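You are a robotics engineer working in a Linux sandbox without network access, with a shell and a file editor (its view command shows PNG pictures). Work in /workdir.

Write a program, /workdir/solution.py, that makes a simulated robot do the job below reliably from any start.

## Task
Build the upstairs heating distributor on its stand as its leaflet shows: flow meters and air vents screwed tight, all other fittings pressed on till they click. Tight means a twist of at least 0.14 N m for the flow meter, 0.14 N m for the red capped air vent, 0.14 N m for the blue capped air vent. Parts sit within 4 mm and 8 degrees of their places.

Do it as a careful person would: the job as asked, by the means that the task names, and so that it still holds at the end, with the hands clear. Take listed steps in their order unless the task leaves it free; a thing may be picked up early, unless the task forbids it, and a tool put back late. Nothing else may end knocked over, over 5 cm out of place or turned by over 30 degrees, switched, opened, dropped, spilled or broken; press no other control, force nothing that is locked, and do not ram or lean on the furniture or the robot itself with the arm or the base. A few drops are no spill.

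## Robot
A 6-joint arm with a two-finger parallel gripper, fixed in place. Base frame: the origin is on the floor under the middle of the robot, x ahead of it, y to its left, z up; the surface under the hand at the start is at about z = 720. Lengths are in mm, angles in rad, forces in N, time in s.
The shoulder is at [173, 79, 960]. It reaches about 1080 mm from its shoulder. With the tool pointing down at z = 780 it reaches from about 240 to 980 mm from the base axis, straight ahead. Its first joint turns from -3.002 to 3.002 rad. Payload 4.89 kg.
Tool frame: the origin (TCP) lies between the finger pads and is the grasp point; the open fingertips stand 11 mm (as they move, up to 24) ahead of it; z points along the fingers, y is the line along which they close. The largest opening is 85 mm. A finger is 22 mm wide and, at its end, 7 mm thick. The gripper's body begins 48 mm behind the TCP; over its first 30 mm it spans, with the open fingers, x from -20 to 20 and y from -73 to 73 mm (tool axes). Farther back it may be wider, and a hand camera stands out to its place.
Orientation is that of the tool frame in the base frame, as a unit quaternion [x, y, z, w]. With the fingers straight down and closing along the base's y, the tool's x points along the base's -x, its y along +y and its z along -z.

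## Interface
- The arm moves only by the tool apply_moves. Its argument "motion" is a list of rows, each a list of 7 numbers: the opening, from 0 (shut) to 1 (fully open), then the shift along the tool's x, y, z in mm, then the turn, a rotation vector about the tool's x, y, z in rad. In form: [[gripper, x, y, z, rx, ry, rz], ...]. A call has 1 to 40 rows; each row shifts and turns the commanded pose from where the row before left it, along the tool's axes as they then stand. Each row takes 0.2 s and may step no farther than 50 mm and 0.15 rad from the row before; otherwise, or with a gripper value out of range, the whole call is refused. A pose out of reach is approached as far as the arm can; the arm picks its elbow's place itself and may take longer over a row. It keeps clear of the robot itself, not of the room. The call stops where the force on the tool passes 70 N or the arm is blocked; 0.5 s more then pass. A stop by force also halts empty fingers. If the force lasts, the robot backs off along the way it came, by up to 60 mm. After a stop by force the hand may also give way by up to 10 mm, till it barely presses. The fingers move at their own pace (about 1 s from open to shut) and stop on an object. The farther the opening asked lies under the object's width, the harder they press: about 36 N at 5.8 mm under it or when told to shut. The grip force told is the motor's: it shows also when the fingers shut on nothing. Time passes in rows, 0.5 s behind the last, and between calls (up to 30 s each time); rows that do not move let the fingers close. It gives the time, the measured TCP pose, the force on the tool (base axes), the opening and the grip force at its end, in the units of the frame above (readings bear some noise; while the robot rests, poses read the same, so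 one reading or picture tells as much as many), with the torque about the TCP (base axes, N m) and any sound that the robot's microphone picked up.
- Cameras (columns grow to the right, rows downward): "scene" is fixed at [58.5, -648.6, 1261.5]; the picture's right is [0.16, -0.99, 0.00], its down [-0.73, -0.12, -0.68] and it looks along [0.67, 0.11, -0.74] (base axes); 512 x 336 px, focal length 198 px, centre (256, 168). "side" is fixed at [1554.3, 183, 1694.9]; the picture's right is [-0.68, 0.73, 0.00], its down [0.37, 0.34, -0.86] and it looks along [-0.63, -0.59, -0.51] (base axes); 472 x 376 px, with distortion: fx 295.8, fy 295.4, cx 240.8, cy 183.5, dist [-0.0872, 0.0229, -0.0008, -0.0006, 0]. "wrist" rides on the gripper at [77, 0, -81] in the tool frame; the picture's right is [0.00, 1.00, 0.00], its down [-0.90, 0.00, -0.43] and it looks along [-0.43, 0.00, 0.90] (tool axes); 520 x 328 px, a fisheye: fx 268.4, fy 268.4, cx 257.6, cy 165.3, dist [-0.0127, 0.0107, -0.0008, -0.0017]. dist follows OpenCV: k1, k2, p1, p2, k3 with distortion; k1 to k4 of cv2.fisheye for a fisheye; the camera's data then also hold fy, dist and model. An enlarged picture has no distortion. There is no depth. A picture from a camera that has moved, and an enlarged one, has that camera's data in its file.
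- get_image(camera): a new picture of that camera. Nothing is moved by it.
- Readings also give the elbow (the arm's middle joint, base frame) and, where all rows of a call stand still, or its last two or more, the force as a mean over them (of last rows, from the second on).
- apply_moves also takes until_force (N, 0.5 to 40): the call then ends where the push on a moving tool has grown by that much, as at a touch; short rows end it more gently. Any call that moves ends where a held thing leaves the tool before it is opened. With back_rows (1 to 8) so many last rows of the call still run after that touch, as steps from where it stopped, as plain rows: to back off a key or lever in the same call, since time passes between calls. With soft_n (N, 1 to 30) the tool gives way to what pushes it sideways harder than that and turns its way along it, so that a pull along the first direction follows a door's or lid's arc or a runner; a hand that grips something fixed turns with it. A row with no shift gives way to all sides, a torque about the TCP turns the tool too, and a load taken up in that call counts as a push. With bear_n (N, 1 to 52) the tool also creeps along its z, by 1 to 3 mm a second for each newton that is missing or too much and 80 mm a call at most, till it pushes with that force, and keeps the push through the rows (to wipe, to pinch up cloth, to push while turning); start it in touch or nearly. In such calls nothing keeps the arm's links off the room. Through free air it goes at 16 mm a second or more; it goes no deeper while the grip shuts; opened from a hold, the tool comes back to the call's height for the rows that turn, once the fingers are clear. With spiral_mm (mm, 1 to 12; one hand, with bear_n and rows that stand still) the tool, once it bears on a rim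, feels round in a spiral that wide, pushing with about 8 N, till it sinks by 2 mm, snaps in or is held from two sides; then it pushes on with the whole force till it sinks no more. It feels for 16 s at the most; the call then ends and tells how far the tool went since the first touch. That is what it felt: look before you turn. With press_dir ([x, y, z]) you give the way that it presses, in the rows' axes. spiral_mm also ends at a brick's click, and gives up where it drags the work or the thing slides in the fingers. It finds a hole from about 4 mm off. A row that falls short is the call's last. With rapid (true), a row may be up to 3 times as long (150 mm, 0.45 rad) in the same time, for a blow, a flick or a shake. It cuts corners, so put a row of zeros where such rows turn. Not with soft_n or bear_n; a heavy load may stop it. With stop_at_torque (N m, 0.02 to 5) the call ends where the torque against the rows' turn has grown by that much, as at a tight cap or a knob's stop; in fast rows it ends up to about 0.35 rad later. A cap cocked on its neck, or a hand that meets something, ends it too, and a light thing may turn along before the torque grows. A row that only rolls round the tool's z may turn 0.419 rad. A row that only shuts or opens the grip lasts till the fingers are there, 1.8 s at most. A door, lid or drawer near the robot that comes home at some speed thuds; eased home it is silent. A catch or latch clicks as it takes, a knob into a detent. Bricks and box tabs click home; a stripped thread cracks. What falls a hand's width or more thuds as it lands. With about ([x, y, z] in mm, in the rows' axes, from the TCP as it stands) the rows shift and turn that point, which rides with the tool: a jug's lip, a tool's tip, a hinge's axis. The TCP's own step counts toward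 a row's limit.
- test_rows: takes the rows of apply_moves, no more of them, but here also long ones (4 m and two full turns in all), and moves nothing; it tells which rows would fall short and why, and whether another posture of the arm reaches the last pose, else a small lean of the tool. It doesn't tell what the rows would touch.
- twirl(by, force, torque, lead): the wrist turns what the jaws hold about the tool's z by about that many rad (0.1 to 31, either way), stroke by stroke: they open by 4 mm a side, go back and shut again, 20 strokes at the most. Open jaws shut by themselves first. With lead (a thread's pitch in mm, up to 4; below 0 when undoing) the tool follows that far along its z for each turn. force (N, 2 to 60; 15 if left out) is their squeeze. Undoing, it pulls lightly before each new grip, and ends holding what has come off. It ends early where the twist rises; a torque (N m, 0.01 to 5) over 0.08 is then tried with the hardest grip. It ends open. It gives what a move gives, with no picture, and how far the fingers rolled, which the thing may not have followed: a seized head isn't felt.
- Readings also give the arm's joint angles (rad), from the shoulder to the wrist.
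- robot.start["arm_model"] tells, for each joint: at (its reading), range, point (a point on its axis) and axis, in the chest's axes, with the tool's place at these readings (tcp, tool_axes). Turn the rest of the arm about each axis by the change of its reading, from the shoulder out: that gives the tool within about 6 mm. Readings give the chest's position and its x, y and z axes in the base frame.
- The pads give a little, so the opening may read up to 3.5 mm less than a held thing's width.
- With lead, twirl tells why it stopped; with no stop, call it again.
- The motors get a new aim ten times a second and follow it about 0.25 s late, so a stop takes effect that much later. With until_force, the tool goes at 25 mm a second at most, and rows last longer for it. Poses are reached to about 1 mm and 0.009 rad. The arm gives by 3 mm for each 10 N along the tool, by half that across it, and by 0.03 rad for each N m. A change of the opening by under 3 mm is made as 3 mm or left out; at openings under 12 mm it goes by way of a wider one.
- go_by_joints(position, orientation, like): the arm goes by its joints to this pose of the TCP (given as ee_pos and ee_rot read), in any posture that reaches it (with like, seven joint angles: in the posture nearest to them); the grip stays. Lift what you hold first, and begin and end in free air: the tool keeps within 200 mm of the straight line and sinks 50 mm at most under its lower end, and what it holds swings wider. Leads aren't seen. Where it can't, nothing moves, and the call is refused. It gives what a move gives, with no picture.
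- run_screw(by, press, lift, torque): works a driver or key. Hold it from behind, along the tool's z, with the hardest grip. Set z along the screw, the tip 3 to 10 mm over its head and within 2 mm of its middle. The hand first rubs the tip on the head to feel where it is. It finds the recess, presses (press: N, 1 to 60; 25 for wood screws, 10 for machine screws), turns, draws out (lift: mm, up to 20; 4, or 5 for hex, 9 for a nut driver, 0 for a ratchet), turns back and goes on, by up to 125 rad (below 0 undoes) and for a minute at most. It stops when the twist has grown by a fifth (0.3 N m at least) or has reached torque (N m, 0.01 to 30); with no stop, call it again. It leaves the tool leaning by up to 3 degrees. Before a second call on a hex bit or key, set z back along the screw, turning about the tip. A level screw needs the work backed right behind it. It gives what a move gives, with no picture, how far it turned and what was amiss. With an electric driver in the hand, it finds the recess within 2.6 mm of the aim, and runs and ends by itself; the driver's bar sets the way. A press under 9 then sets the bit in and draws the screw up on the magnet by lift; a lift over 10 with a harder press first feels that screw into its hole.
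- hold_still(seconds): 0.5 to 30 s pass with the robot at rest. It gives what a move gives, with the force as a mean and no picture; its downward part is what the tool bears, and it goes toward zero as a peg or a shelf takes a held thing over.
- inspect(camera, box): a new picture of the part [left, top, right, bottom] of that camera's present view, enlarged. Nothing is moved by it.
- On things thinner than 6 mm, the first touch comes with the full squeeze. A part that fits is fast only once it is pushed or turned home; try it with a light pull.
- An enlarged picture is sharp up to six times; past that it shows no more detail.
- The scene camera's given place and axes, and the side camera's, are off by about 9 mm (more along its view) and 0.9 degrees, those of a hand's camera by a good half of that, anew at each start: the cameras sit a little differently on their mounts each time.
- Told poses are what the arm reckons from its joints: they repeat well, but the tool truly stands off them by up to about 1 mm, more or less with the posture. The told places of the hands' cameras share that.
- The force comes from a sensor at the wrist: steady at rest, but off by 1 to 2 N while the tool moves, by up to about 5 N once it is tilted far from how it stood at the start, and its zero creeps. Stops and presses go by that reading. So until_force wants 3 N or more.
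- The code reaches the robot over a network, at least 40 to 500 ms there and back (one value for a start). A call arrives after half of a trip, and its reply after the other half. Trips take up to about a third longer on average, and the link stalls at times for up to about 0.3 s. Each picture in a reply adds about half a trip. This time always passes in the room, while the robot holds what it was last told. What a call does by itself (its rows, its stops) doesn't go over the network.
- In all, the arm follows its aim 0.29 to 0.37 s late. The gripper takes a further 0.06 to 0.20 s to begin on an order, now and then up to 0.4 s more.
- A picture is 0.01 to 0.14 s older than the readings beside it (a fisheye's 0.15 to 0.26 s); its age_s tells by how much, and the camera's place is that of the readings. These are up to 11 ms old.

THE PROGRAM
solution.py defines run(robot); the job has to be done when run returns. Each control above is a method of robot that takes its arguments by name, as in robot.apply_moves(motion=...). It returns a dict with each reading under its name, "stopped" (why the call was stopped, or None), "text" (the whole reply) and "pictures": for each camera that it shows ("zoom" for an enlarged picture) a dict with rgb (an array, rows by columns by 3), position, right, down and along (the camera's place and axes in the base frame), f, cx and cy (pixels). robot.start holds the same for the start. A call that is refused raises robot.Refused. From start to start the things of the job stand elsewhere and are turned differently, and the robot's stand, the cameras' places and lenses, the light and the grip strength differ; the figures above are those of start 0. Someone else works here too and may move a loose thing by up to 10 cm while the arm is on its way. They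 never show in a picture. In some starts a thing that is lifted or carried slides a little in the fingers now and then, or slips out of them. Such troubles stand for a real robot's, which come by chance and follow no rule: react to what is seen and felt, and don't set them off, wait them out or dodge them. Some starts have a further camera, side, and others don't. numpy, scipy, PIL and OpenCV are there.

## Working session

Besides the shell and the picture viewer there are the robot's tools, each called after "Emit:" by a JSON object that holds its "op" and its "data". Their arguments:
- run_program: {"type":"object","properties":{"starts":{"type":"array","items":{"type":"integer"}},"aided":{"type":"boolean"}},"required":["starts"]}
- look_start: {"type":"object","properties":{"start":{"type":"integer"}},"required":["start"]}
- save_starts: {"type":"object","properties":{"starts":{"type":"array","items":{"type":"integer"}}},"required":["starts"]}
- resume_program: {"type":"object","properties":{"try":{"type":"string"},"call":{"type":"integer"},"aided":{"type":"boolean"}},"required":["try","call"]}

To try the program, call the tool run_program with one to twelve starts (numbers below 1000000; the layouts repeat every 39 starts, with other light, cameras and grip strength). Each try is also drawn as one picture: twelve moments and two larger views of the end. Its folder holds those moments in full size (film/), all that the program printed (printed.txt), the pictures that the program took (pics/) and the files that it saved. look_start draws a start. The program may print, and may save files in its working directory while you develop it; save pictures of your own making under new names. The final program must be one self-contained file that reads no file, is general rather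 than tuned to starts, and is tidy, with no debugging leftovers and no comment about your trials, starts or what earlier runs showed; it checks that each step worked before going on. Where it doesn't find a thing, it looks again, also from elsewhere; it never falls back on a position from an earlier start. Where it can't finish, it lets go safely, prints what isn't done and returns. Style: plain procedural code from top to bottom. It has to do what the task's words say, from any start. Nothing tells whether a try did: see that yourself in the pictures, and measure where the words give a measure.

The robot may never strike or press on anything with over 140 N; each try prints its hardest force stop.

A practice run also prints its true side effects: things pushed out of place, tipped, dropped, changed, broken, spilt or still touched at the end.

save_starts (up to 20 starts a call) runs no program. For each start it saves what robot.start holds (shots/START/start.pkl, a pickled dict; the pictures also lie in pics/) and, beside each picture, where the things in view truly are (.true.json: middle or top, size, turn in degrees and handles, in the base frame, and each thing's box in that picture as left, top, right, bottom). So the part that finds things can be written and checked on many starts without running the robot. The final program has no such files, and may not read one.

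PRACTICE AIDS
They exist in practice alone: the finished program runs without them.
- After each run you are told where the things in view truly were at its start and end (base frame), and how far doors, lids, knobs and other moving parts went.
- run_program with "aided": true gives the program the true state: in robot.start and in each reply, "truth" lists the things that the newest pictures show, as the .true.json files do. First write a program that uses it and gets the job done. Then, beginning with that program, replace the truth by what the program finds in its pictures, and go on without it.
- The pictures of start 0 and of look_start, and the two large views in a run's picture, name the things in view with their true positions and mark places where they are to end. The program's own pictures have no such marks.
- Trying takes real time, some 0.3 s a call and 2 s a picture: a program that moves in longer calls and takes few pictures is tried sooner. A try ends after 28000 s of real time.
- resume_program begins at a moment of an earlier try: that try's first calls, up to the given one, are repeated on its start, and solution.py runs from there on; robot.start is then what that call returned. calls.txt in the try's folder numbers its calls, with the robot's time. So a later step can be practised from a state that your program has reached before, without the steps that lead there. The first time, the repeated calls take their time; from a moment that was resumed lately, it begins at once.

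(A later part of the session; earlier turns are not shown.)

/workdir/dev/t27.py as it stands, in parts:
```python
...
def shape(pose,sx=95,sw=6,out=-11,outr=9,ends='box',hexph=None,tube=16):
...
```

Emit:
{"op": "run_program", "data": {"starts": [3900,3901,3902,3903,3904,3907,3908,3909,3910,3914,3920,3925]}}

```text
start 3900: the program ran to its end; ended at 2117 s after 601 calls; force stops 0; side effects: none; picture: runs/044_start3900/film.png
truly, at the start (base frame, mm): flow bar middle [490.0, -372.0, 750.0], turned -135.0 degrees; return bar middle [445.0, -327.0, 750.0], turned -135.0 degrees; saddle clip middle [963.0, -417.0, 731.0], turned 85.0 degrees; saddle clip middle [695.0, -262.0, 731.0], turned 60.0 degrees; saddle clip middle [807.0, -136.0, 731.0], turned 30.0 degrees; saddle clip middle [656.0, -148.0, 731.0], turned -117.0 degrees; flow meter middle [431.0, -638.0, 733.0], turned 122.0 degrees; flow meter middle [438.0, -840.0, 733.0], turned 52.0 degrees; flow meter middle [258.0, -533.0, 733.0], turned -52.0 degrees; flow meter middle [314.0, -863.0, 733.0], turned -97.0 degrees; red capped air vent middle [334.0, -771.0, 735.0], turned 165.0 degrees; blue capped air vent middle [748.0, -78.0, 735.0], turned -161.0 degrees; valve actuator middle [515.0, -713.0, 740.0], turned 95.0 degrees; valve actuator middle [229.0, -783.0, 740.0], turned -26.0 degrees; valve actuator middle [601.0, -624.0, 740.0], turned 24.0 degrees; valve actuator middle [254.0, -628.0, 740.0], turned -104.0 degrees
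truly, at the end (base frame, mm): flow bar middle [629.0, -510.0, 800.0], turned -135.0 degrees; return bar middle [565.0, -447.0, 767.0], turned -135.0 degrees; saddle clip middle [622.0, -389.0, 777.0], turned 45.0 degrees; saddle clip middle [523.0, -615.0, 810.0], turned 44.0 degrees; saddle clip middle [460.0, -552.0, 777.0], turned 45.0 degrees; saddle clip middle [686.0, -453.0, 810.0], turned -135.0 degrees; flow meter middle [623.0, -516.0, 846.0], turned 151.0 degrees; flow meter middle [552.0, -586.0, 846.0], turned -102.0 degrees; flow meter middle [658.0, -481.0, 846.0], turned -144.0 degrees; flow meter middle [587.0, -551.0, 846.0], turned 96.0 degrees; red capped air vent middle [494.0, -644.0, 842.0], turned 55.0 degrees; blue capped air vent middle [429.0, -581.0, 809.0], turned 36.0 degrees; valve actuator middle [487.0, -523.0, 810.0], turned 148.0 degrees; valve actuator middle [523.0, -488.0, 810.0], turned 174.0 degrees; valve actuator middle [594.0, -418.0, 810.0], turned -158.0 degrees; valve actuator middle [559.0, -453.0, 810.0], turned 90.0 degrees
Setback: the fingers did not shut on the meter as they should.
Setback: the meter left the fingers.
Setback: the actuator left the fingers.

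start 3901: the program ran to its end; ended at 2207 s after 693 calls; force stops 0; side effects: none; picture: runs/044_start3901/film.png
truly, at the start (base frame, mm): flow bar middle [677.0, -512.0, 750.0], turned 45.0 degrees; return bar middle [721.0, -556.0, 750.0], turned 45.0 degrees; saddle clip middle [397.0, -735.0, 731.0], turned -178.0 degrees; saddle clip middle [400.0, -404.0, 731.0], turned -165.0 degrees; saddle clip middle [439.0, -535.0, 731.0], turned -19.0 degrees; saddle clip middle [360.0, -491.0, 731.0], turned -171.0 degrees; flow meter middle [703.0, -133.0, 733.0], turned -101.0 degrees; flow meter middle [649.0, -177.0, 733.0], turned 67.0 degrees; flow meter middle [904.0, -231.0, 733.0], turned 130.0 degrees; flow meter middle [862.0, -164.0, 733.0], turned 138.0 degrees; red capped air vent middle [965.0, -114.0, 735.0], turned -8.0 degrees; blue capped air vent middle [424.0, -868.0, 735.0], turned -4.0 degrees; valve actuator middle [836.0, -310.0, 740.0], turned -38.0 degrees; valve actuator middle [750.0, -60.0, 740.0], turned 22.0 degrees; valve actuator middle [777.0, -171.0, 740.0], turned -107.0 degrees; valve actuator middle [963.0, -330.0, 740.0], turned -140.0 degrees
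truly, at the end (base frame, mm): flow bar middle [537.0, -374.0, 800.0], turned 45.0 degrees; return bar middle [602.0, -437.0, 767.0], turned 45.0 degrees; saddle clip middle [545.0, -495.0, 777.0], turned -135.0 degrees; saddle clip middle [644.0, -269.0, 810.0], turned -135.0 degrees; saddle clip middle [707.0, -332.0, 777.0], turned 46.0 degrees; saddle clip middle [481.0, -431.0, 810.0], turned -135.0 degrees; flow meter middle [579.0, -333.0, 846.0], turned 2.0 degrees; flow meter middle [508.0, -403.0, 846.0], turned -114.0 degrees; flow meter middle [614.0, -297.0, 846.0], turned -122.0 degrees; flow meter middle [543.0, -368.0, 846.0], turned -128.0 degrees; red capped air vent middle [672.0, -239.0, 842.0], turned -57.0 degrees; blue capped air vent middle [737.0, -302.0, 809.0], turned -36.0 degrees; valve actuator middle [644.0, -395.0, 810.0], turned -127.0 degrees; valve actuator middle [679.0, -360.0, 810.0], turned -175.0 degrees; valve actuator middle [608.0, -431.0, 810.0], turned 66.0 degrees; valve actuator middle [573.0, -466.0, 810.0], turned -149.0 degrees
Setback: the clip is no longer where it was.
Setback: the blue vent left the fingers.
Setback: the meter left the fingers.
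Setback: the actuator left the fingers.
Setback: the fingers find no way to the actuator.

start 3902: the program ran to its end; ended at 1769 s after 526 calls; force stops 0; side effects: none; picture: runs/044_start3902/film.png
truly, at the start (base frame, mm): flow bar middle [677.0, -512.0, 750.0], turned 45.0 degrees; return bar middle [721.0, -556.0, 750.0], turned 45.0 degrees; saddle clip middle [483.0, -740.0, 731.0], turned 17.0 degrees; saddle clip middle [448.0, -557.0, 731.0], turned -154.0 degrees; saddle clip middle [341.0, -461.0, 731.0], turned -146.0 degrees; saddle clip middle [317.0, -639.0, 731.0], turned 82.0 degrees; flow meter middle [960.0, -266.0, 733.0], turned 157.0 degrees; flow meter middle [947.0, -380.0, 733.0], turned -134.0 degrees; flow meter middle [960.0, -129.0, 733.0], turned -143.0 degrees; flow meter middle [850.0, -181.0, 733.0], turned -6.0 degrees; red capped air vent middle [646.0, -117.0, 735.0], turned 36.0 degrees; blue capped air vent middle [263.0, -552.0, 735.0], turned 82.0 degrees; valve actuator middle [758.0, -102.0, 740.0], turned -68.0 degrees; valve actuator middle [723.0, 1.0, 740.0], turned -87.0 degrees; valve actuator middle [885.0, -345.0, 740.0], turned 17.0 degrees; valve actuator middle [734.0, -235.0, 740.0], turned 126.0 degrees
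truly, at the end (base frame, mm): flow bar middle [538.0, -374.0, 800.0], turned 45.0 degrees; return bar middle [603.0, -436.0, 767.0], turned 45.0 degrees; saddle clip middle [707.0, -332.0, 777.0], turned 45.0 degrees; saddle clip middle [545.0, -495.0, 777.0], turned -135.0 degrees; saddle clip middle [644.0, -269.0, 810.0], turned -136.0 degrees; saddle clip middle [481.0, -431.0, 810.0], turned 45.0 degrees; flow meter middle [1034.0, -286.0, 733.0], turned -101.0 degrees; flow meter middle [544.0, -368.0, 846.0], turned -72.0 degrees; flow meter middle [509.0, -403.0, 846.0], turned 3.0 degrees; flow meter middle [580.0, -333.0, 846.0], turned -60.0 degrees; red capped air vent middle [673.0, -240.0, 842.0], turned -114.0 degrees; blue capped air vent middle [737.0, -302.0, 809.0], turned -19.0 degrees; valve actuator middle [758.0, -102.0, 740.0], turned -68.0 degrees; valve actuator middle [723.0, 1.0, 740.0], turned -87.0 degrees; valve actuator middle [839.0, -259.0, 740.0], turned 159.0 degrees; valve actuator middle [734.0, -235.0, 740.0], turned 126.0 degrees
Setback: the fingers did not shut on the meter as they should.
Setback: the meter is out of reach.
Setback: the meter is out of reach.
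Setback: the meter is out of reach.
Setback: the meter is out of reach.
Setback: the meter is out of reach.
Setback: the meter is out of reach.
Setback: the meter is out of reach.
Setback: the meter is out of reach.
Setback: the meter is out of reach.
Setback: the meter is out of reach.
Setback: the meter is out of reach.
Setback: the meter is out of reach.
Setback: the meter is out of reach.
Setback: the meter is out of reach.
Setback: the meter is out of reach.
Setback: the meter is out of reach.
Setback: the meter is out of reach.
Setback: the meter is out of reach.
Setback: the meter is out of reach.
Setback: the meter is out of reach.
Setback: the meter is out of reach.
Setback: the meter is out of reach.
Setback: the meter is out of reach.
Setback: the meter is out of reach.
Setback: the meter is out of reach.
Setback: the meter is out of reach.
Setback: the meter is out of reach.
Setback: the fingers find no way to the meter.
Setback: the fingers find no way to the meter.
Setback: the fingers find no way to the meter.
Setback: the fingers find no way to the meter.
Setback: the fingers find no way to the meter.
Setback: the fingers find no way to the meter.
Setback: the fingers find no way to the meter.
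Setback: the fingers find no way to the meter.
Setback: the fingers find no way to the meter.
Setback: the fingers find no way to the meter.
Setback: the fingers find no way to the meter.
Setback: the fingers find no way to the meter.
Setback: the fingers find no way to the meter.
Setback: the fingers find no way to the meter.
Setback: the fingers find no way to the meter.
Setback: the fingers find no way to the meter.
Setback: the fingers find no way to the meter.
Setback: the fingers find no way to the meter.
Setback: the fingers find no way to the meter.
Setback: the fingers find no way to the meter.
Setback: the fingers find no way to the meter.
Setback: the fingers find no way to the meter.
Setback: the fingers find no way to the meter.
Setback: the fingers find no way to the meter.
Setback: the fingers find no way to the meter.
Setback: the fingers find no way to the meter.
Setback: the fingers find no way to the meter.
Setback: the fingers find no way to the meter.
Not done. Still to be put on: meter, actuator, actuator, actuator, actuator, blue handle, red handle, blue dial, red dial

start 3903: the program ran to its end; ended at 2294 s after 669 calls; force stops 0; side effects: none; picture: runs/044_start3903/film.png
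truly, at the start (base frame, mm): flow bar middle [641.0, -547.0, 750.0], turned 45.0 degrees; return bar middle [686.0, -592.0, 750.0], turned 45.0 degrees; saddle clip middle [449.0, -363.0, 731.0], turned 177.0 degrees; saddle clip middle [425.0, -779.0, 731.0], turned -11.0 degrees; saddle clip middle [94.0, -576.0, 731.0], turned 70.0 degrees; saddle clip middle [314.0, -494.0, 731.0], turned 180.0 degrees; flow meter middle [839.0, -8.0, 733.0], turned 0.0 degrees; flow meter middle [969.0, -270.0, 733.0], turned -47.0 degrees; flow meter middle [607.0, -141.0, 733.0], turned -64.0 degrees; flow meter middle [915.0, -396.0, 733.0], turned -75.0 degrees; red capped air vent middle [521.0, -270.0, 735.0], turned 137.0 degrees; blue capped air vent middle [403.0, -673.0, 735.0], turned 139.0 degrees; valve actuator middle [657.0, -230.0, 740.0], turned -40.0 degrees; valve actuator middle [829.0, -271.0, 740.0], turned 86.0 degrees; valve actuator middle [735.0, -193.0, 740.0], turned 14.0 degrees; valve actuator middle [876.0, -207.0, 740.0], turned -104.0 degrees
truly, at the end (base frame, mm): flow bar middle [502.0, -409.0, 800.0], turned 45.0 degrees; return bar middle [566.0, -474.0, 767.0], turned 45.0 degrees; saddle clip middle [608.0, -304.0, 810.0], turned -135.0 degrees; saddle clip middle [672.0, -368.0, 777.0], turned 45.0 degrees; saddle clip middle [446.0, -467.0, 810.0], turned 45.0 degrees; saddle clip middle [509.0, -530.0, 777.0], turned -135.0 degrees; flow meter middle [579.0, -333.0, 846.0], turned -147.0 degrees; flow meter middle [473.0, -439.0, 846.0], turned -58.0 degrees; flow meter middle [544.0, -368.0, 846.0], turned 30.0 degrees; flow meter middle [508.0, -403.0, 846.0], turned -73.0 degrees; red capped air vent middle [637.0, -274.0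, 842.0], turned 20.0 degrees; blue capped air vent middle [700.0, -338.0, 809.0], turned -77.0 degrees; valve actuator middle [643.0, -396.0, 810.0], turned 71.0 degrees; valve actuator middle [607.0, -432.0, 810.0], turned 166.0 degrees; valve actuator middle [537.0, -503.0, 810.0], turned 86.0 degrees; valve actuator middle [572.0, -467.0, 810.0], turned -23.0 degrees
Setback: the meter left the fingers.
Setback: the actuator left the fingers.
Setback: the fingers did not shut on the blue handle as they should.

start 3904: the program ran to its end; ended at 1837 s after 530 calls; force stops 0; side effects: none; picture: runs/044_start3904/film.png
truly, at the start (base frame, mm): flow bar middle [510.0, -216.0, 750.0], turned -90.0 degrees; return bar middle [447.0, -216.0, 750.0], turned -90.0 degrees; saddle clip middle [781.0, -112.0, 731.0], turned 155.0 degrees; saddle clip middle [781.0, -2.0, 731.0], turned 106.0 degrees; saddle clip middle [661.0, 68.0, 731.0], turned 89.0 degrees; saddle clip middle [803.0, 171.0, 731.0], turned 104.0 degrees; flow meter middle [607.0, -545.0, 733.0], turned -171.0 degrees; flow meter middle [462.0, -487.0, 733.0], turned -92.0 degrees; flow meter middle [401.0, -481.0, 733.0], turned 128.0 degrees; flow meter middle [688.0, -582.0, 733.0], turned 154.0 degrees; red capped air vent middle [719.0, -485.0, 735.0], turned 132.0 degrees; blue capped air vent middle [667.0, 119.0, 735.0], turned -165.0 degrees; valve actuator middle [783.0, -392.0, 740.0], turned 10.0 degrees; valve actuator middle [447.0, -644.0, 740.0], turned 116.0 degrees; valve actuator middle [651.0, -687.0, 740.0], turned 145.0 degrees; valve actuator middle [524.0, -501.0, 740.0], turned 134.0 degrees
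truly, at the end (base frame, mm): flow bar middle [705.0, -217.0, 800.0], turned -90.0 degrees; return bar middle [615.0, -217.0, 767.0], turned -90.0 degrees; saddle clip middle [705.0, -135.0, 810.0], turned 90.0 degrees; saddle clip middle [705.0, -365.0, 810.0], turned 90.0 degrees; saddle clip middle [615.0, -365.0, 777.0], turned 90.0 degrees; saddle clip middle [615.0, -135.0, 777.0], turned 90.0 degrees; flow meter middle [705.0, -226.0, 846.0], turned -119.0 degrees; flow meter middle [705.0, -326.0, 846.0], turned -131.0 degrees; flow meter middle [705.0, -176.0, 846.0], turned -122.0 degrees; flow meter middle [705.0, -276.0, 846.0], turned -127.0 degrees; red capped air vent middle [704.0, -408.0, 842.0], turned -142.0 degrees; blue capped air vent middle [614.0, -407.0, 809.0], turned -13.0 degrees; valve actuator middle [615.0, -225.0, 810.0], turned -40.0 degrees; valve actuator middle [615.0, -275.0, 810.0], turned 34.0 degrees; valve actuator middle [615.0, -325.0, 810.0], turned 37.0 degrees; valve actuator middle [615.0, -175.0, 810.0], turned 1.0 degrees

start 3907: the program ran to its end; ended at 1948 s after 624 calls; force stops 0; side effects: none; picture: runs/044_start3907/film.png
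truly, at the start (base frame, mm): flow bar middle [677.0, -441.0, 750.0], turned 45.0 degrees; return bar middle [721.0, -486.0, 750.0], turned 45.0 degrees; saddle clip middle [424.0, -488.0, 731.0], turned -35.0 degrees; saddle clip middle [376.0, -416.0, 731.0], turned -169.0 degrees; saddle clip middle [668.0, -610.0, 731.0], turned 143.0 degrees; saddle clip middle [513.0, -640.0, 731.0], turned 171.0 degrees; flow meter middle [712.0, 30.0, 733.0], turned 25.0 degrees; flow meter middle [873.0, -86.0, 733.0], turned -115.0 degrees; flow meter middle [820.0, 37.0, 733.0], turned -69.0 degrees; flow meter middle [923.0, -306.0, 733.0], turned 76.0 degrees; red capped air vent middle [971.0, -174.0, 735.0], turned 36.0 degrees; blue capped air vent middle [614.0, -684.0, 735.0], turned -25.0 degrees; valve actuator middle [865.0, -252.0, 740.0], turned 113.0 degrees; valve actuator middle [1022.0, -214.0, 740.0], turned -51.0 degrees; valve actuator middle [615.0, 37.0, 740.0], turned 105.0 degrees; valve actuator middle [785.0, -20.0, 740.0], turned 146.0 degrees
truly, at the end (base frame, mm): flow bar middle [539.0, -302.0, 800.0], turned 45.0 degrees; return bar middle [602.0, -366.0, 767.0], turned 45.0 degrees; saddle clip middle [644.0, -198.0, 810.0], turned 45.0 degrees; saddle clip middle [545.0, -424.0, 777.0], turned -135.0 degrees; saddle clip middle [481.0, -361.0, 810.0], turned -134.0 degrees; saddle clip middle [707.0, -261.0, 777.0], turned -135.0 degrees; flow meter middle [545.0, -296.0, 846.0], turned -98.0 degrees; flow meter middle [510.0, -331.0, 846.0], turned -114.0 degrees; flow meter middle [580.0, -261.0, 846.0], turned -126.0 degrees; flow meter middle [616.0, -225.0, 846.0], turned -119.0 degrees; red capped air vent middle [673.0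, -167.0, 842.0], turned 94.0 degrees; blue capped air vent middle [737.0, -231.0, 809.0], turned -129.0 degrees; valve actuator middle [644.0, -324.0, 810.0], turned -115.0 degrees; valve actuator middle [573.0, -395.0, 810.0], turned 15.0 degrees; valve actuator middle [679.0, -289.0, 810.0], turned -134.0 degrees; valve actuator middle [608.0, -360.0, 810.0], turned -99.0 degrees

start 3908: the program ran to its end; ended at 2018 s after 617 calls; force stops 0; side effects: none; picture: runs/044_start3908/film.png
truly, at the start (base frame, mm): flow bar middle [641.0, -476.0, 750.0], turned 45.0 degrees; return bar middle [686.0, -521.0, 750.0], turned 45.0 degrees; saddle clip middle [486.0, -735.0, 731.0], turned 8.0 degrees; saddle clip middle [408.0, -647.0, 731.0], turned -131.0 degrees; saddle clip middle [355.0, -399.0, 731.0], turned 109.0 degrees; saddle clip middle [278.0, -591.0, 731.0], turned 101.0 degrees; flow meter middle [756.0, -187.0, 733.0], turned -33.0 degrees; flow meter middle [905.0, -323.0, 733.0], turned 104.0 degrees; flow meter middle [587.0, -174.0, 733.0], turned -118.0 degrees; flow meter middle [830.0, -23.0, 733.0], turned 26.0 degrees; red capped air vent middle [771.0, 14.0, 735.0], turned 14.0 degrees; blue capped air vent middle [417.0, -561.0, 735.0], turned -4.0 degrees; valve actuator middle [600.0, -54.0, 740.0], turned 39.0 degrees; valve actuator middle [661.0, -109.0, 740.0], turned 179.0 degrees; valve actuator middle [879.0, -225.0, 740.0], turned 85.0 degrees; valve actuator middle [869.0, -102.0, 740.0], turned -80.0 degrees
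truly, at the end (base frame, mm): flow bar middle [504.0, -337.0, 800.0], turned 45.0 degrees; return bar middle [566.0, -402.0, 767.0], turned 45.0 degrees; saddle clip middle [672.0, -297.0, 777.0], turned 45.0 degrees; saddle clip middle [509.0, -460.0, 777.0], turned -135.0 degrees; saddle clip middle [608.0, -233.0, 810.0], turned -135.0 degrees; saddle clip middle [446.0, -396.0, 810.0], turned 45.0 degrees; flow meter middle [510.0, -331.0, 846.0], turned -106.0 degrees; flow meter middle [580.0, -261.0, 846.0], turned 84.0 degrees; flow meter middle [474.0, -367.0, 846.0], turned -99.0 degrees; flow meter middle [545.0, -296.0, 846.0], turned -114.0 degrees; red capped air vent middle [638.0, -202.0, 842.0], turned -97.0 degrees; blue capped air vent middle [700.0, -267.0, 809.0], turned -134.0 degrees; valve actuator middle [537.0, -432.0, 810.0], turned -132.0 degrees; valve actuator middle [643.0, -325.0, 810.0], turned 178.0 degrees; valve actuator middle [572.0, -396.0, 810.0], turned -146.0 degrees; valve actuator middle [607.0, -361.0, 810.0], turned 68.0 degrees
Setback: the red vent left the fingers.
Setback: the meter left the fingers.
Setback: the actuator left the fingers.

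start 3909: the program ran to its end; ended at 2156 s after 645 calls; force stops 0; side effects: none; picture: runs/044_start3909/film.png
truly, at the start (base frame, mm): flow bar middle [641.0, -547.0, 750.0], turned 45.0 degrees; return bar middle [686.0, -592.0, 750.0], turned 45.0 degrees; saddle clip middle [324.0, -506.0, 731.0], turned -140.0 degrees; saddle clip middle [410.0, -813.0, 731.0], turned 48.0 degrees; saddle clip middle [378.0, -422.0, 731.0], turned -163.0 degrees; saddle clip middle [342.0, -721.0, 731.0], turned 68.0 degrees; flow meter middle [966.0, -283.0, 733.0], turned 103.0 degrees; flow meter middle [928.0, -361.0, 733.0], turned 125.0 degrees; flow meter middle [783.0, -347.0, 733.0], turned -172.0 degrees; flow meter middle [591.0, -208.0, 733.0], turned -172.0 degrees; red capped air vent middle [846.0, -161.0, 735.0], turned 77.0 degrees; blue capped air vent middle [426.0, -705.0, 735.0], turned -33.0 degrees; valve actuator middle [764.0, -229.0, 740.0], turned -127.0 degrees; valve actuator middle [846.0, -286.0, 740.0], turned 79.0 degrees; valve actuator middle [725.0, -125.0, 740.0], turned -91.0 degrees; valve actuator middle [773.0, -59.0, 740.0], turned -129.0 degrees
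truly, at the end (base frame, mm): flow bar middle [502.0, -410.0, 800.0], turned 45.0 degrees; return bar middle [566.0, -473.0, 767.0], turned 45.0 degrees; saddle clip middle [509.0, -530.0, 777.0], turned -135.0 degrees; saddle clip middle [445.0, -467.0, 810.0], turned 45.0 degrees; saddle clip middle [672.0, -368.0, 777.0], turned -135.0 degrees; saddle clip middle [608.0, -304.0, 810.0], turned 45.0 degrees; flow meter middle [473.0, -439.0, 846.0], turned 16.0 degrees; flow meter middle [508.0, -403.0, 846.0], turned -117.0 degrees; flow meter middle [543.0, -368.0, 846.0], turned -105.0 degrees; flow meter middle [579.0, -333.0, 846.0], turned 177.0 degrees; red capped air vent middle [637.0, -275.0, 842.0], turned -94.0 degrees; blue capped air vent middle [700.0, -338.0, 809.0], turned -140.0 degrees; valve actuator middle [642.0, -396.0, 810.0], turned 61.0 degrees; valve actuator middle [607.0, -432.0, 810.0], turned 58.0 degrees; valve actuator middle [536.0, -502.0, 810.0], turned -38.0 degrees; valve actuator middle [572.0, -467.0, 810.0], turned 37.0 degrees
Setback: the blue vent left the fingers.
Setback: the meter left the fingers.
Setback: the meter left the fingers.
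Setback: the actuator left the fingers.

start 3910: the program ran to its end; ended at 2046 s after 568 calls; force stops 0; side effects: none; picture: runs/044_start3910/film.png
truly, at the start (base frame, mm): flow bar middle [677.0, -441.0, 750.0], turned 45.0 degrees; return bar middle [721.0, -486.0, 750.0], turned 45.0 degrees; saddle clip middle [412.0, -286.0, 731.0], turned 159.0 degrees; saddle clip middle [421.0, -674.0, 731.0], turned -174.0 degrees; saddle clip middle [351.0, -362.0, 731.0], turned 3.0 degrees; saddle clip middle [433.0, -764.0, 731.0], turned -143.0 degrees; flow meter middle [864.0, -181.0, 733.0], turned 65.0 degrees; flow meter middle [721.0, -53.0, 733.0], turned 173.0 degrees; flow meter middle [1041.0, -168.0, 733.0], turned -64.0 degrees; flow meter middle [952.0, -150.0, 733.0], turned -45.0 degrees; red capped air vent middle [727.0, 147.0, 735.0], turned 84.0 degrees; blue capped air vent middle [407.0, -539.0, 735.0], turned 1.0 degrees; valve actuator middle [932.0, -319.0, 740.0], turned 77.0 degrees; valve actuator middle [649.0, -80.0, 740.0], turned 131.0 degrees; valve actuator middle [771.0, -121.0, 740.0], turned 125.0 degrees; valve actuator middle [887.0, -43.0, 740.0], turned -117.0 degrees
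truly, at the end (base frame, mm): flow bar middle [539.0, -303.0, 800.0], turned 45.0 degrees; return bar middle [603.0, -366.0, 767.0], turned 45.0 degrees; saddle clip middle [644.0, -198.0, 810.0], turned -135.0 degrees; saddle clip middle [545.0, -424.0, 777.0], turned -135.0 degrees; saddle clip middle [707.0, -261.0, 777.0], turned 45.0 degrees; saddle clip middle [481.0, -361.0, 810.0], turned -135.0 degrees; flow meter middle [545.0, -297.0, 846.0], turned -101.0 degrees; flow meter middle [580.0, -261.0, 846.0], turned -58.0 degrees; flow meter middle [509.0, -332.0, 846.0], turned -149.0 degrees; flow meter middle [615.0, -226.0, 846.0], turned -137.0 degrees; red capped air vent middle [673.0, -168.0, 842.0], turned 22.0 degrees; blue capped air vent middle [737.0, -231.0, 809.0], turned -167.0 degrees; valve actuator middle [573.0, -396.0, 810.0], turned -100.0 degrees; valve actuator middle [679.0, -289.0, 810.0], turned -60.0 degrees; valve actuator middle [609.0, -360.0, 810.0], turned -86.0 degrees; valve actuator middle [644.0, -325.0, 810.0], turned 65.0 degrees
Setback: the fingers did not shut on the red dial as they should.

start 3914: the program ran to its end; ended at 1922 s after 553 calls; force stops 0; side effects: none; picture: runs/044_start3914/film.png
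truly, at the start (base frame, mm): flow bar middle [712.0, -406.0, 750.0], turned 45.0 degrees; return bar middle [757.0, -450.0, 750.0], turned 45.0 degrees; saddle clip middle [644.0, -391.0, 731.0], turned 139.0 degrees; saddle clip middle [417.0, -567.0, 731.0], turned -172.0 degrees; saddle clip middle [424.0, -690.0, 731.0], turned 18.0 degrees; saddle clip middle [449.0, -287.0, 731.0], turned 148.0 degrees; flow meter middle [656.0, -62.0, 733.0], turned -160.0 degrees; flow meter middle [740.0, 0.0, 733.0], turned -35.0 degrees; flow meter middle [1018.0, -138.0, 733.0], turned 69.0 degrees; flow meter middle [837.0, -70.0, 733.0], turned -132.0 degrees; red capped air vent middle [997.0, -62.0, 735.0], turned 137.0 degrees; blue capped air vent middle [352.0, -377.0, 735.0], turned 55.0 degrees; valve actuator middle [682.0, 56.0, 740.0], turned -128.0 degrees; valve actuator middle [959.0, -259.0, 740.0], turned 149.0 degrees; valve actuator middle [962.0, 24.0, 740.0], turned -20.0 degrees; valve actuator middle [871.0, -118.0, 740.0], turned 34.0 degrees
truly, at the end (base frame, mm): flow bar middle [573.0, -268.0, 800.0], turned 45.0 degrees; return bar middle [638.0, -331.0, 767.0], turned 45.0 degrees; saddle clip middle [679.0, -163.0, 810.0], turned -135.0 degrees; saddle clip middle [742.0, -226.0, 777.0], turned -135.0 degrees; saddle clip middle [580.0, -389.0, 777.0], turned 45.0 degrees; saddle clip middle [516.0, -325.0, 810.0], turned -135.0 degrees; flow meter middle [649.0, -191.0, 846.0], turned -61.0 degrees; flow meter middle [579.0, -262.0, 846.0], turned 70.0 degrees; flow meter middle [544.0, -298.0, 846.0], turned -120.0 degrees; flow meter middle [614.0, -227.0, 846.0], turned -120.0 degrees; red capped air vent middle [707.0,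 -133.0, 842.0], turned -73.0 degrees; blue capped air vent middle [772.0, -196.0, 809.0], turned -135.0 degrees; valve actuator middle [644.0, -325.0, 810.0], turned -57.0 degrees; valve actuator middle [608.0, -360.0, 810.0], turned -129.0 degrees; valve actuator middle [714.0, -254.0, 810.0], turned 87.0 degrees; valve actuator middle [679.0, -289.0, 810.0], turned -89.0 degrees

start 3920: the program ran to its end; ended at 2458 s after 756 calls; force stops 0; side effects: none; picture: runs/044_start3920/film.png
truly, at the start (base frame, mm): flow bar middle [748.0, -512.0, 750.0], turned 45.0 degrees; return bar middle [792.0, -556.0, 750.0], turned 45.0 degrees; saddle clip middle [441.0, -747.0, 731.0], turned -49.0 degrees; saddle clip middle [457.0, -553.0, 731.0], turned 162.0 degrees; saddle clip middle [577.0, -594.0, 731.0], turned 95.0 degrees; saddle clip middle [592.0, -757.0, 731.0], turned -85.0 degrees; flow meter middle [899.0, -283.0, 733.0], turned 100.0 degrees; flow meter middle [743.0, -69.0, 733.0], turned 80.0 degrees; flow meter middle [893.0, -94.0, 733.0], turned -175.0 degrees; flow meter middle [1021.0, -410.0, 733.0], turned -53.0 degrees; red capped air vent middle [1017.0, -294.0, 735.0], turned -146.0 degrees; blue capped air vent middle [504.0, -783.0, 735.0], turned -62.0 degrees; valve actuator middle [771.0, -152.0, 740.0], turned 34.0 degrees; valve actuator middle [815.0, 12.0, 740.0], turned -20.0 degrees; valve actuator middle [1002.0, -104.0, 740.0], turned -81.0 degrees; valve actuator middle [1043.0, -194.0, 740.0], turned -12.0 degrees
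truly, at the end (base frame, mm): flow bar middle [609.0, -373.0, 800.0], turned 45.0 degrees; return bar middle [673.0, -437.0, 767.0], turned 45.0 degrees; saddle clip middle [778.0, -332.0, 777.0], turned 45.0 degrees; saddle clip middle [714.0, -269.0, 810.0], turned -135.0 degrees; saddle clip middle [615.0, -495.0, 777.0], turned 45.0 degrees; saddle clip middle [552.0, -431.0, 810.0], turned -135.0 degrees; flow meter middle [686.0, -296.0, 846.0], turned -95.0 degrees; flow meter middle [615.0, -367.0, 846.0], turned -109.0 degrees; flow meter middle [651.0, -332.0, 846.0], turned -77.0 degrees; flow meter middle [580.0, -402.0, 846.0], turned -52.0 degrees; red capped air vent middle [744.0, -238.0, 842.0], turned -108.0 degrees; blue capped air vent middle [807.0, -302.0, 809.0], turned -88.0 degrees; valve actuator middle [679.0, -431.0, 810.0], turned -148.0 degrees; valve actuator middle [750.0, -360.0, 810.0], turned 102.0 degrees; valve actuator middle [714.0, -395.0, 810.0], turned 29.0 degrees; valve actuator middle [644.0, -466.0, 810.0], turned 95.0 degrees
Setback: a finger met something beside the return bar.

start 3925: the program ran to its end; ended at 1919 s after 583 calls; force stops 0; side effects: none; picture: runs/044_start3925/film.png
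truly, at the start (base frame, mm): flow bar middle [641.0, -476.0, 750.0], turned 45.0 degrees; return bar middle [686.0, -521.0, 750.0], turned 45.0 degrees; saddle clip middle [495.0, -752.0, 731.0], turned 154.0 degrees; saddle clip middle [428.0, -570.0, 731.0], turned 73.0 degrees; saddle clip middle [230.0, -640.0, 731.0], turned 2.0 degrees; saddle clip middle [217.0, -489.0, 731.0], turned 140.0 degrees; flow meter middle [773.0, -256.0, 733.0], turned 153.0 degrees; flow meter middle [984.0, -245.0, 733.0], turned -135.0 degrees; flow meter middle [799.0, -52.0, 733.0], turned -120.0 degrees; flow meter middle [594.0, -27.0, 733.0], turned 38.0 degrees; red capped air vent middle [755.0, -137.0, 735.0], turned 81.0 degrees; blue capped air vent middle [415.0, -721.0, 735.0], turned -95.0 degrees; valve actuator middle [669.0, -80.0, 740.0], turned -70.0 degrees; valve actuator middle [866.0, -327.0, 740.0], turned -89.0 degrees; valve actuator middle [823.0, -206.0, 740.0], turned 28.0 degrees; valve actuator middle [602.0, -152.0, 740.0], turned -158.0 degrees
truly, at the end (base frame, mm): flow bar middle [503.0, -337.0, 800.0], turned 45.0 degrees; return bar middle [567.0, -401.0, 767.0], turned 45.0 degrees; saddle clip middle [446.0, -396.0, 810.0], turned -135.0 degrees; saddle clip middle [608.0, -233.0, 810.0], turned 45.0 degrees; saddle clip middle [509.0, -460.0, 777.0], turned 45.0 degrees; saddle clip middle [672.0, -297.0, 777.0], turned -135.0 degrees; flow meter middle [580.0, -261.0, 846.0], turned -126.0 degrees; flow meter middle [474.0, -367.0, 846.0], turned -139.0 degrees; flow meter middle [545.0, -296.0, 846.0], turned 91.0 degrees; flow meter middle [509.0, -331.0, 846.0], turned -127.0 degrees; red capped air vent middle [638.0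, -203.0, 842.0], turned 91.0 degrees; blue capped air vent middle [702.0, -267.0, 809.0], turned 67.0 degrees; valve actuator middle [573.0, -395.0, 810.0], turned 65.0 degrees; valve actuator middle [644.0, -324.0, 810.0], turned 57.0 degrees; valve actuator middle [609.0, -360.0, 810.0], turned -131.0 degrees; valve actuator middle [538.0, -430.0, 810.0], turned 7.0 degrees
Setback: the actuator left the fingers.
Setback: the actuator left the fingers.
```

```bash
cd /workdir; cp solution.py /workdir/dev/final_044.py; ls runs/044_start3902 runs/044_start3902/film; ls runs/044_start3902/pics | wc -l; sed -n 1,12p runs/044_start3902/calls.txt; cat dev/tv.py | head -30; cat dev/pv.py | head -40
```

```text
runs/044_start3902:
calls.txt
film
film.png
pics
printed.txt
solution.py

runs/044_start3902/film:
00_0s.png
01_45s.png
02_78s.png
03_181s.png
04_259s.png
05_365s.png
06_509s.png
07_700s.png
08_977s.png
09_1319s.png
10_1587s.png
11_1769s.png
264
1 1.5 s apply_moves
2 4.1 s apply_moves
3 4.8 s inspect
4 6.3 s apply_moves
5 11.9 s apply_moves
6 12.7 s inspect
7 14.6 s apply_moves
8 15.4 s inspect
9 17.4 s apply_moves
10 18.1 s inspect
11 20.1 s apply_moves
12 20.9 s inspect
# compact trace: tv.py folder [from] [to]
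import sys,re
a=int(sys.argv[2]) if len(sys.argv)>2 else 0; b=int(sys.argv[3]) if len(sys.argv)>3 else 1e9; n=0; out=''
for l in open(sys.argv[1]+'/trace.txt'):
    l=re.sub(r' +',' ',l.rstrip()); m=re.match(r'(\d+) (\S+)',l)
    if m: n=int(m[1])
    if not a<=n<=b: continue
    l=re.sub(r' hardest press of base, trunk or arm so far: \d+ N| stops so far: \d+','',l).replace('stopped in row 3: it sank and bears again, or is held from two sides; the commanded pose is now the measured one','SANK').replace('truth-belief ','').replace('[ ','[').replace(' ]',']')
    if l.startswith('==='): out+='\n='+l[14:].split(' cpu')[0]
    elif l.startswith('---'): out+=f'\n  {n} '+re.sub(r' -?[\d.]+\]',']',l[9:]).replace('cost ','c').replace('swing ','sw')
    elif l.startswith('!!!'): out+=f'\n  {n} '+l
    elif l.startswith(' recheck'): out+=(f' | rc{n} '+('' if 'True' in l else 'FALSE ')+(l.split(':')[-1] if 'truth' not in l else '')) if ('False' in l or '-v' in sys.argv) else ''
    elif l.startswith(' above'): out+=' ^'+l[7:]
    elif l.startswith(' bar'): out+='\n '+l[:4]+l[4:9]+l[l.index('['):].split(' yaw')[0]
    elif m:
        if 'bring/picture' in l and 'no truth' not in l: out+=' | hand'+l.split(':')[-1].replace(' vs ','/')
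        if 'take/grip' in l: out+=' w'+l.split(' w ')[1]
        if 'heard' in l: out+=' '+l[l.index('heard'):][:40]
        if 'left' in l.split(' w ')[-1] : out+=f' [{n} {m[2]} LEFT]'
        if 'lead' in l: out+=f'\n     {n} twirl z'+re.search(r'([\d.]+)\] F',l)[1]+l.split(' w ')[1][:230]
        if 'spiral' in l: out+=' spiral'+l.split(' w ')[1].replace('the tool went since the first touch:','')
print(out)
# picture viewer: pv.py folder:call,call ...  [-o overlay] [-p paints] [c=cols] [s=scale]
import sys; sys.path.insert(0,'dev')
from off import *
def get(folder,ns):
    out=[]
    for n,who,p,png,truth,st in pickle.load(open(folder+'/log.pkl','rb')):
        if ns(n,who):
            S.tool,S.width,S.tint,S.mount_fix=st['tool'],st['width'],st['tint'],st['fix']
            v=M.new_view(dict(p,rgb=cv2.imdecode(png,1))); v.n,v.who,v.truth,v.st=n,who,truth,st; out.append(v)
    return out
def restore(v):
    st=v.st; S.mount_fix,S.stand,S.tint,S.tool,S.held=st['fix'],st['stand'],st['tint'],st['tool'],None
    S.parts=[types.SimpleNamespace(kind=k,pose=p,fitted=f) for k,p,f in st['parts']]
if __name__=='__main__':
    ims=[]; o=dict(a.split('=') for a in sys.argv[1:] if '=' in a)
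    for a in sys.argv[1:]:
        if ':' not in a: continue
        f,ns=a.split(':'); ns=[int(x) for x in ns.split(',')]
        for v in get('runs/'+f.replace('s','_start'),lambda n,w:n in ns):
            restore(v); im=v.rgb[...,::-1].copy()
            if '-o' in sys.argv:
                overlay(v,M.known_solids(),im)
                if v.st['held']: overlay(v,M.solids_of(M.SHAPES[v.st['held']],v.tool@v.st['hold']),im,(255,0,255))
            cv2.putText(im,f'{f}:{v.n}',(5,20),0,.7,(255,255,0),2); ims.append(im)
            if '-p' in sys.argv: ims.append(paintim(v))
    montage(ims,int(o.get('c',3)),'view/a.png',float(o.get('s',1)))
```

View /workdir/runs/044_start3902/film.png

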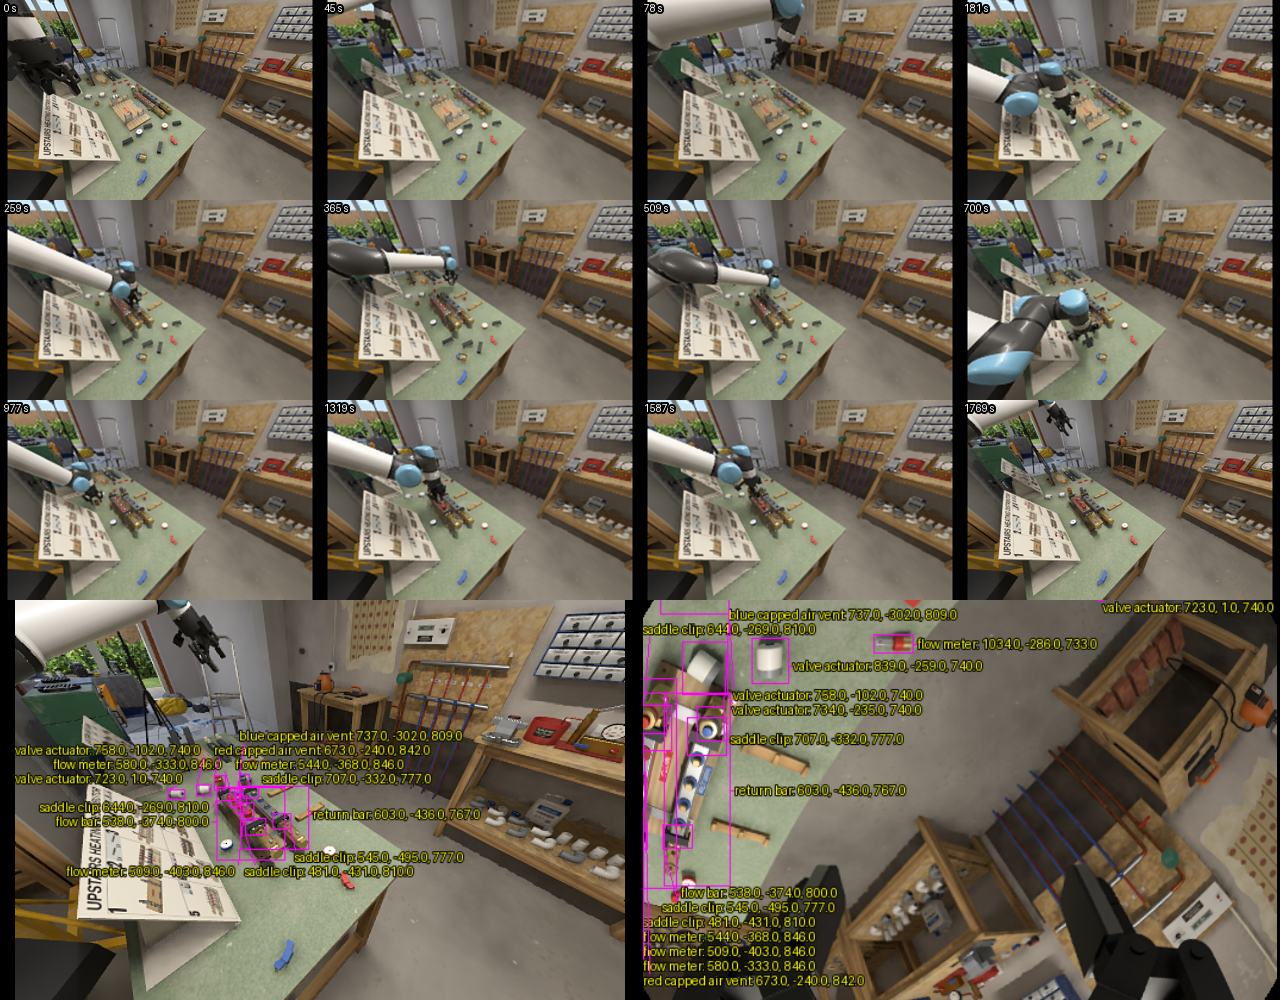

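```bash
cd /workdir && ls runs/044_start3902/pics | head -140 | tr '\n' ' '; cat runs/044_start3902/pics/$(ls runs/044_start3902/pics | sed -n 61p); sed -n 95,200p runs/044_start3902/calls.txt | awk '{printf "%s:%s:%s ",$1,$2,substr($4,1,3)}'
```

```text
000_scene.json 000_scene.png 000_side.json 000_side.png 000_wrist.json 000_wrist.png 003_zoom.json 003_zoom.png 008_zoom.json 008_zoom.png 010_zoom.json 010_zoom.png 013_zoom.json 013_zoom.png 015_zoom.json 015_zoom.png 019_zoom.json 019_zoom.png 021_zoom.json 021_zoom.png 024_zoom.json 024_zoom.png 027_zoom.json 027_zoom.png 029_zoom.json 029_zoom.png 032_zoom.json 032_zoom.png 034_zoom.json 034_zoom.png 037_zoom.json 037_zoom.png 039_zoom.json 039_zoom.png 042_zoom.json 042_zoom.png 044_zoom.json 044_zoom.png 047_zoom.json 047_zoom.png 050_zoom.json 050_zoom.png 052_zoom.json 052_zoom.png 056_zoom.json 056_zoom.png 059_zoom.json 059_zoom.png 061_zoom.json 061_zoom.png 074_zoom.json 074_zoom.png 077_zoom.json 077_zoom.png 089_zoom.json 089_zoom.png 092_zoom.json 092_zoom.png 104_zoom.json 104_zoom.png 107_zoom.json 107_zoom.png 109_zoom.json 109_zoom.png 111_zoom.json 111_zoom.png 124_zoom.json 124_zoom.png 127_zoom.json 127_zoom.png 129_zoom.json 129_zoom.png 131_zoom.json 131_zoom.png 139_zoom.json 139_zoom.png 141_zoom.json 141_zoom.png 143_zoom.json 143_zoom.png 146_zoom.json 146_zoom.png 148_zoom.json 148_zoom.png 160_zoom.json 160_zoom.png 162_zoom.json 162_zoom.png 164_zoom.json 164_zoom.png 175_zoom.json 175_zoom.png 179_zoom.json 179_zoom.png 182_zoom.json 182_zoom.png 185_zoom.json 185_zoom.png 188_zoom.json 188_zoom.png 192_zoom.json 192_zoom.png 195_zoom.json 195_zoom.png 198_zoom.json 198_zoom.png 202_zoom.json 202_zoom.png 205_zoom.json 205_zoom.png 208_zoom.json 208_zoom.png 211_zoom.json 211_zoom.png 215_zoom.json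 215_zoom.png 218_zoom.json 218_zoom.png 221_zoom.json 221_zoom.png 225_zoom.json 225_zoom.png 228_zoom.json 228_zoom.png 231_zoom.json 231_zoom.png 234_zoom.json 234_zoom.png 239_zoom.json 239_zoom.png 242_zoom.json 242_zoom.png 245_zoom.json 245_zoom.png 248_zoom.json 248_zoom.png 252_zoom.json 252_zoom.png 255_zoom.json 255_zoom.png {"position": [495.8, -285.8, 1015.5], "right": [0.7051, 0.7091, 0.0006], "down": [0.6426, -0.6394, 0.4223], "along": [0.2997, -0.2974, -0.9065], "f": 361.3, "cx": 258.9, "cy": 260.4, "age_s": 0.213}95:260.4:app 96:262.4:app 97:269.8:app 98:270.6:ins 99:276.1:app 100:276.9:ins 101:280.9:app 102:281.7:ins 103:284.3:app 104:285.1:ins 105:286.5:app 106:289.9:app 107:291.5:app 108:293.2:app 109:295.3:app 110:297.8:app 111:298.6:ins 112:302.3:app 113:303.1:ins 114:306.3:app 115:307.1:ins 116:316.1:app 117:317.0:ins 118:320.0:app 119:320.8:ins 120:322.2:app 121:325.5:app 122:328.0:app 123:330.0:app 124:334.2:app 125:337.6:app 126:339.2:app 127:341.2:app 128:344.5:app 129:345.3:ins 130:351.0:app 131:351.8:ins 132:354.6:app 133:355.3:ins 134:356.7:app 135:360.1:app 136:362.6:app 137:364.5:app 138:367.5:app 139:370.7:app 140:372.3:app 141:374.3:app 142:376.8:app 143:377.6:ins 144:380.8:app 145:383.8:app 146:384.6:ins 147:388.0:app 148:390.1:app 149:390.9:ins 150:394.2:app 151:396.4:app 152:397.2:ins 153:400.5:app 154:402.6:app 155:403.4:ins 156:406.6:app 157:408.9:app 158:409.7:ins 159:413.1:app 160:415.0:app 161:415.9:ins 162:419.2:app 163:421.3:app 164:422.1:ins 165:425.6:app 166:428.8:app 167:429.6:ins 168:432.9:app 169:435.0:app 170:435.8:ins 171:439.3:app 172:441.4:app 173:442.3:ins 174:445.6:app 175:448.1:app 176:448.9:ins 177:452.5:app 178:454.7:app 179:455.7:ins 180:460.1:app 181:462.4:app 182:463.2:ins 183:466.7:app 184:469.1:app 185:469.9:ins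 186:473.4:app 187:476.5:app 188:477.3:ins 189:480.7:app 190:482.9:app 191:483.7:ins 192:486.9:app 193:489.0:app 194:489.8:ins 195:493.2:app 196:495.3:app 197:496.1:ins 198:499.3:app 199:508.9:app 200:510.3:app 
```

```bash
cd /workdir && cat > dev/mp.py <<'E'
# montage of a run's own pictures: mp.py runs/X n,n,n [cols] [scale]
import sys,cv2,numpy as np
ims=[]
for n in sys.argv[2].split(','):
    im=cv2.imread(f'{sys.argv[1]}/pics/{int(n):03d}_zoom.png'); cv2.putText(im,n,(5,25),0,.9,(255,255,0),2); ims.append(im)
cols=int(sys.argv[3]) if len(sys.argv)>3 else 3; sc=float(sys.argv[4]) if len(sys.argv)>4 else 1
h=max(i.shape[0] for i in ims); w=max(i.shape[1] for i in ims); ims=[np.pad(i,((0,h-i.shape[0]),(0,w-i.shape[1]),(0,0))) for i in ims]
ims+=[ims[0]*0]*(-len(ims)%cols); m=np.vstack([np.hstack(ims[i:i+cols]) for i in range(0,len(ims),cols)])
cv2.imwrite('view/a.png',cv2.resize(m,None,fx=sc,fy=sc,interpolation=cv2.INTER_AREA))
E
python dev/mp.py runs/044_start3902 109,111,124,127,129,131,139,141,143,146,148,160,162,164,175,179 4 .65
```

```text
(no output)
```

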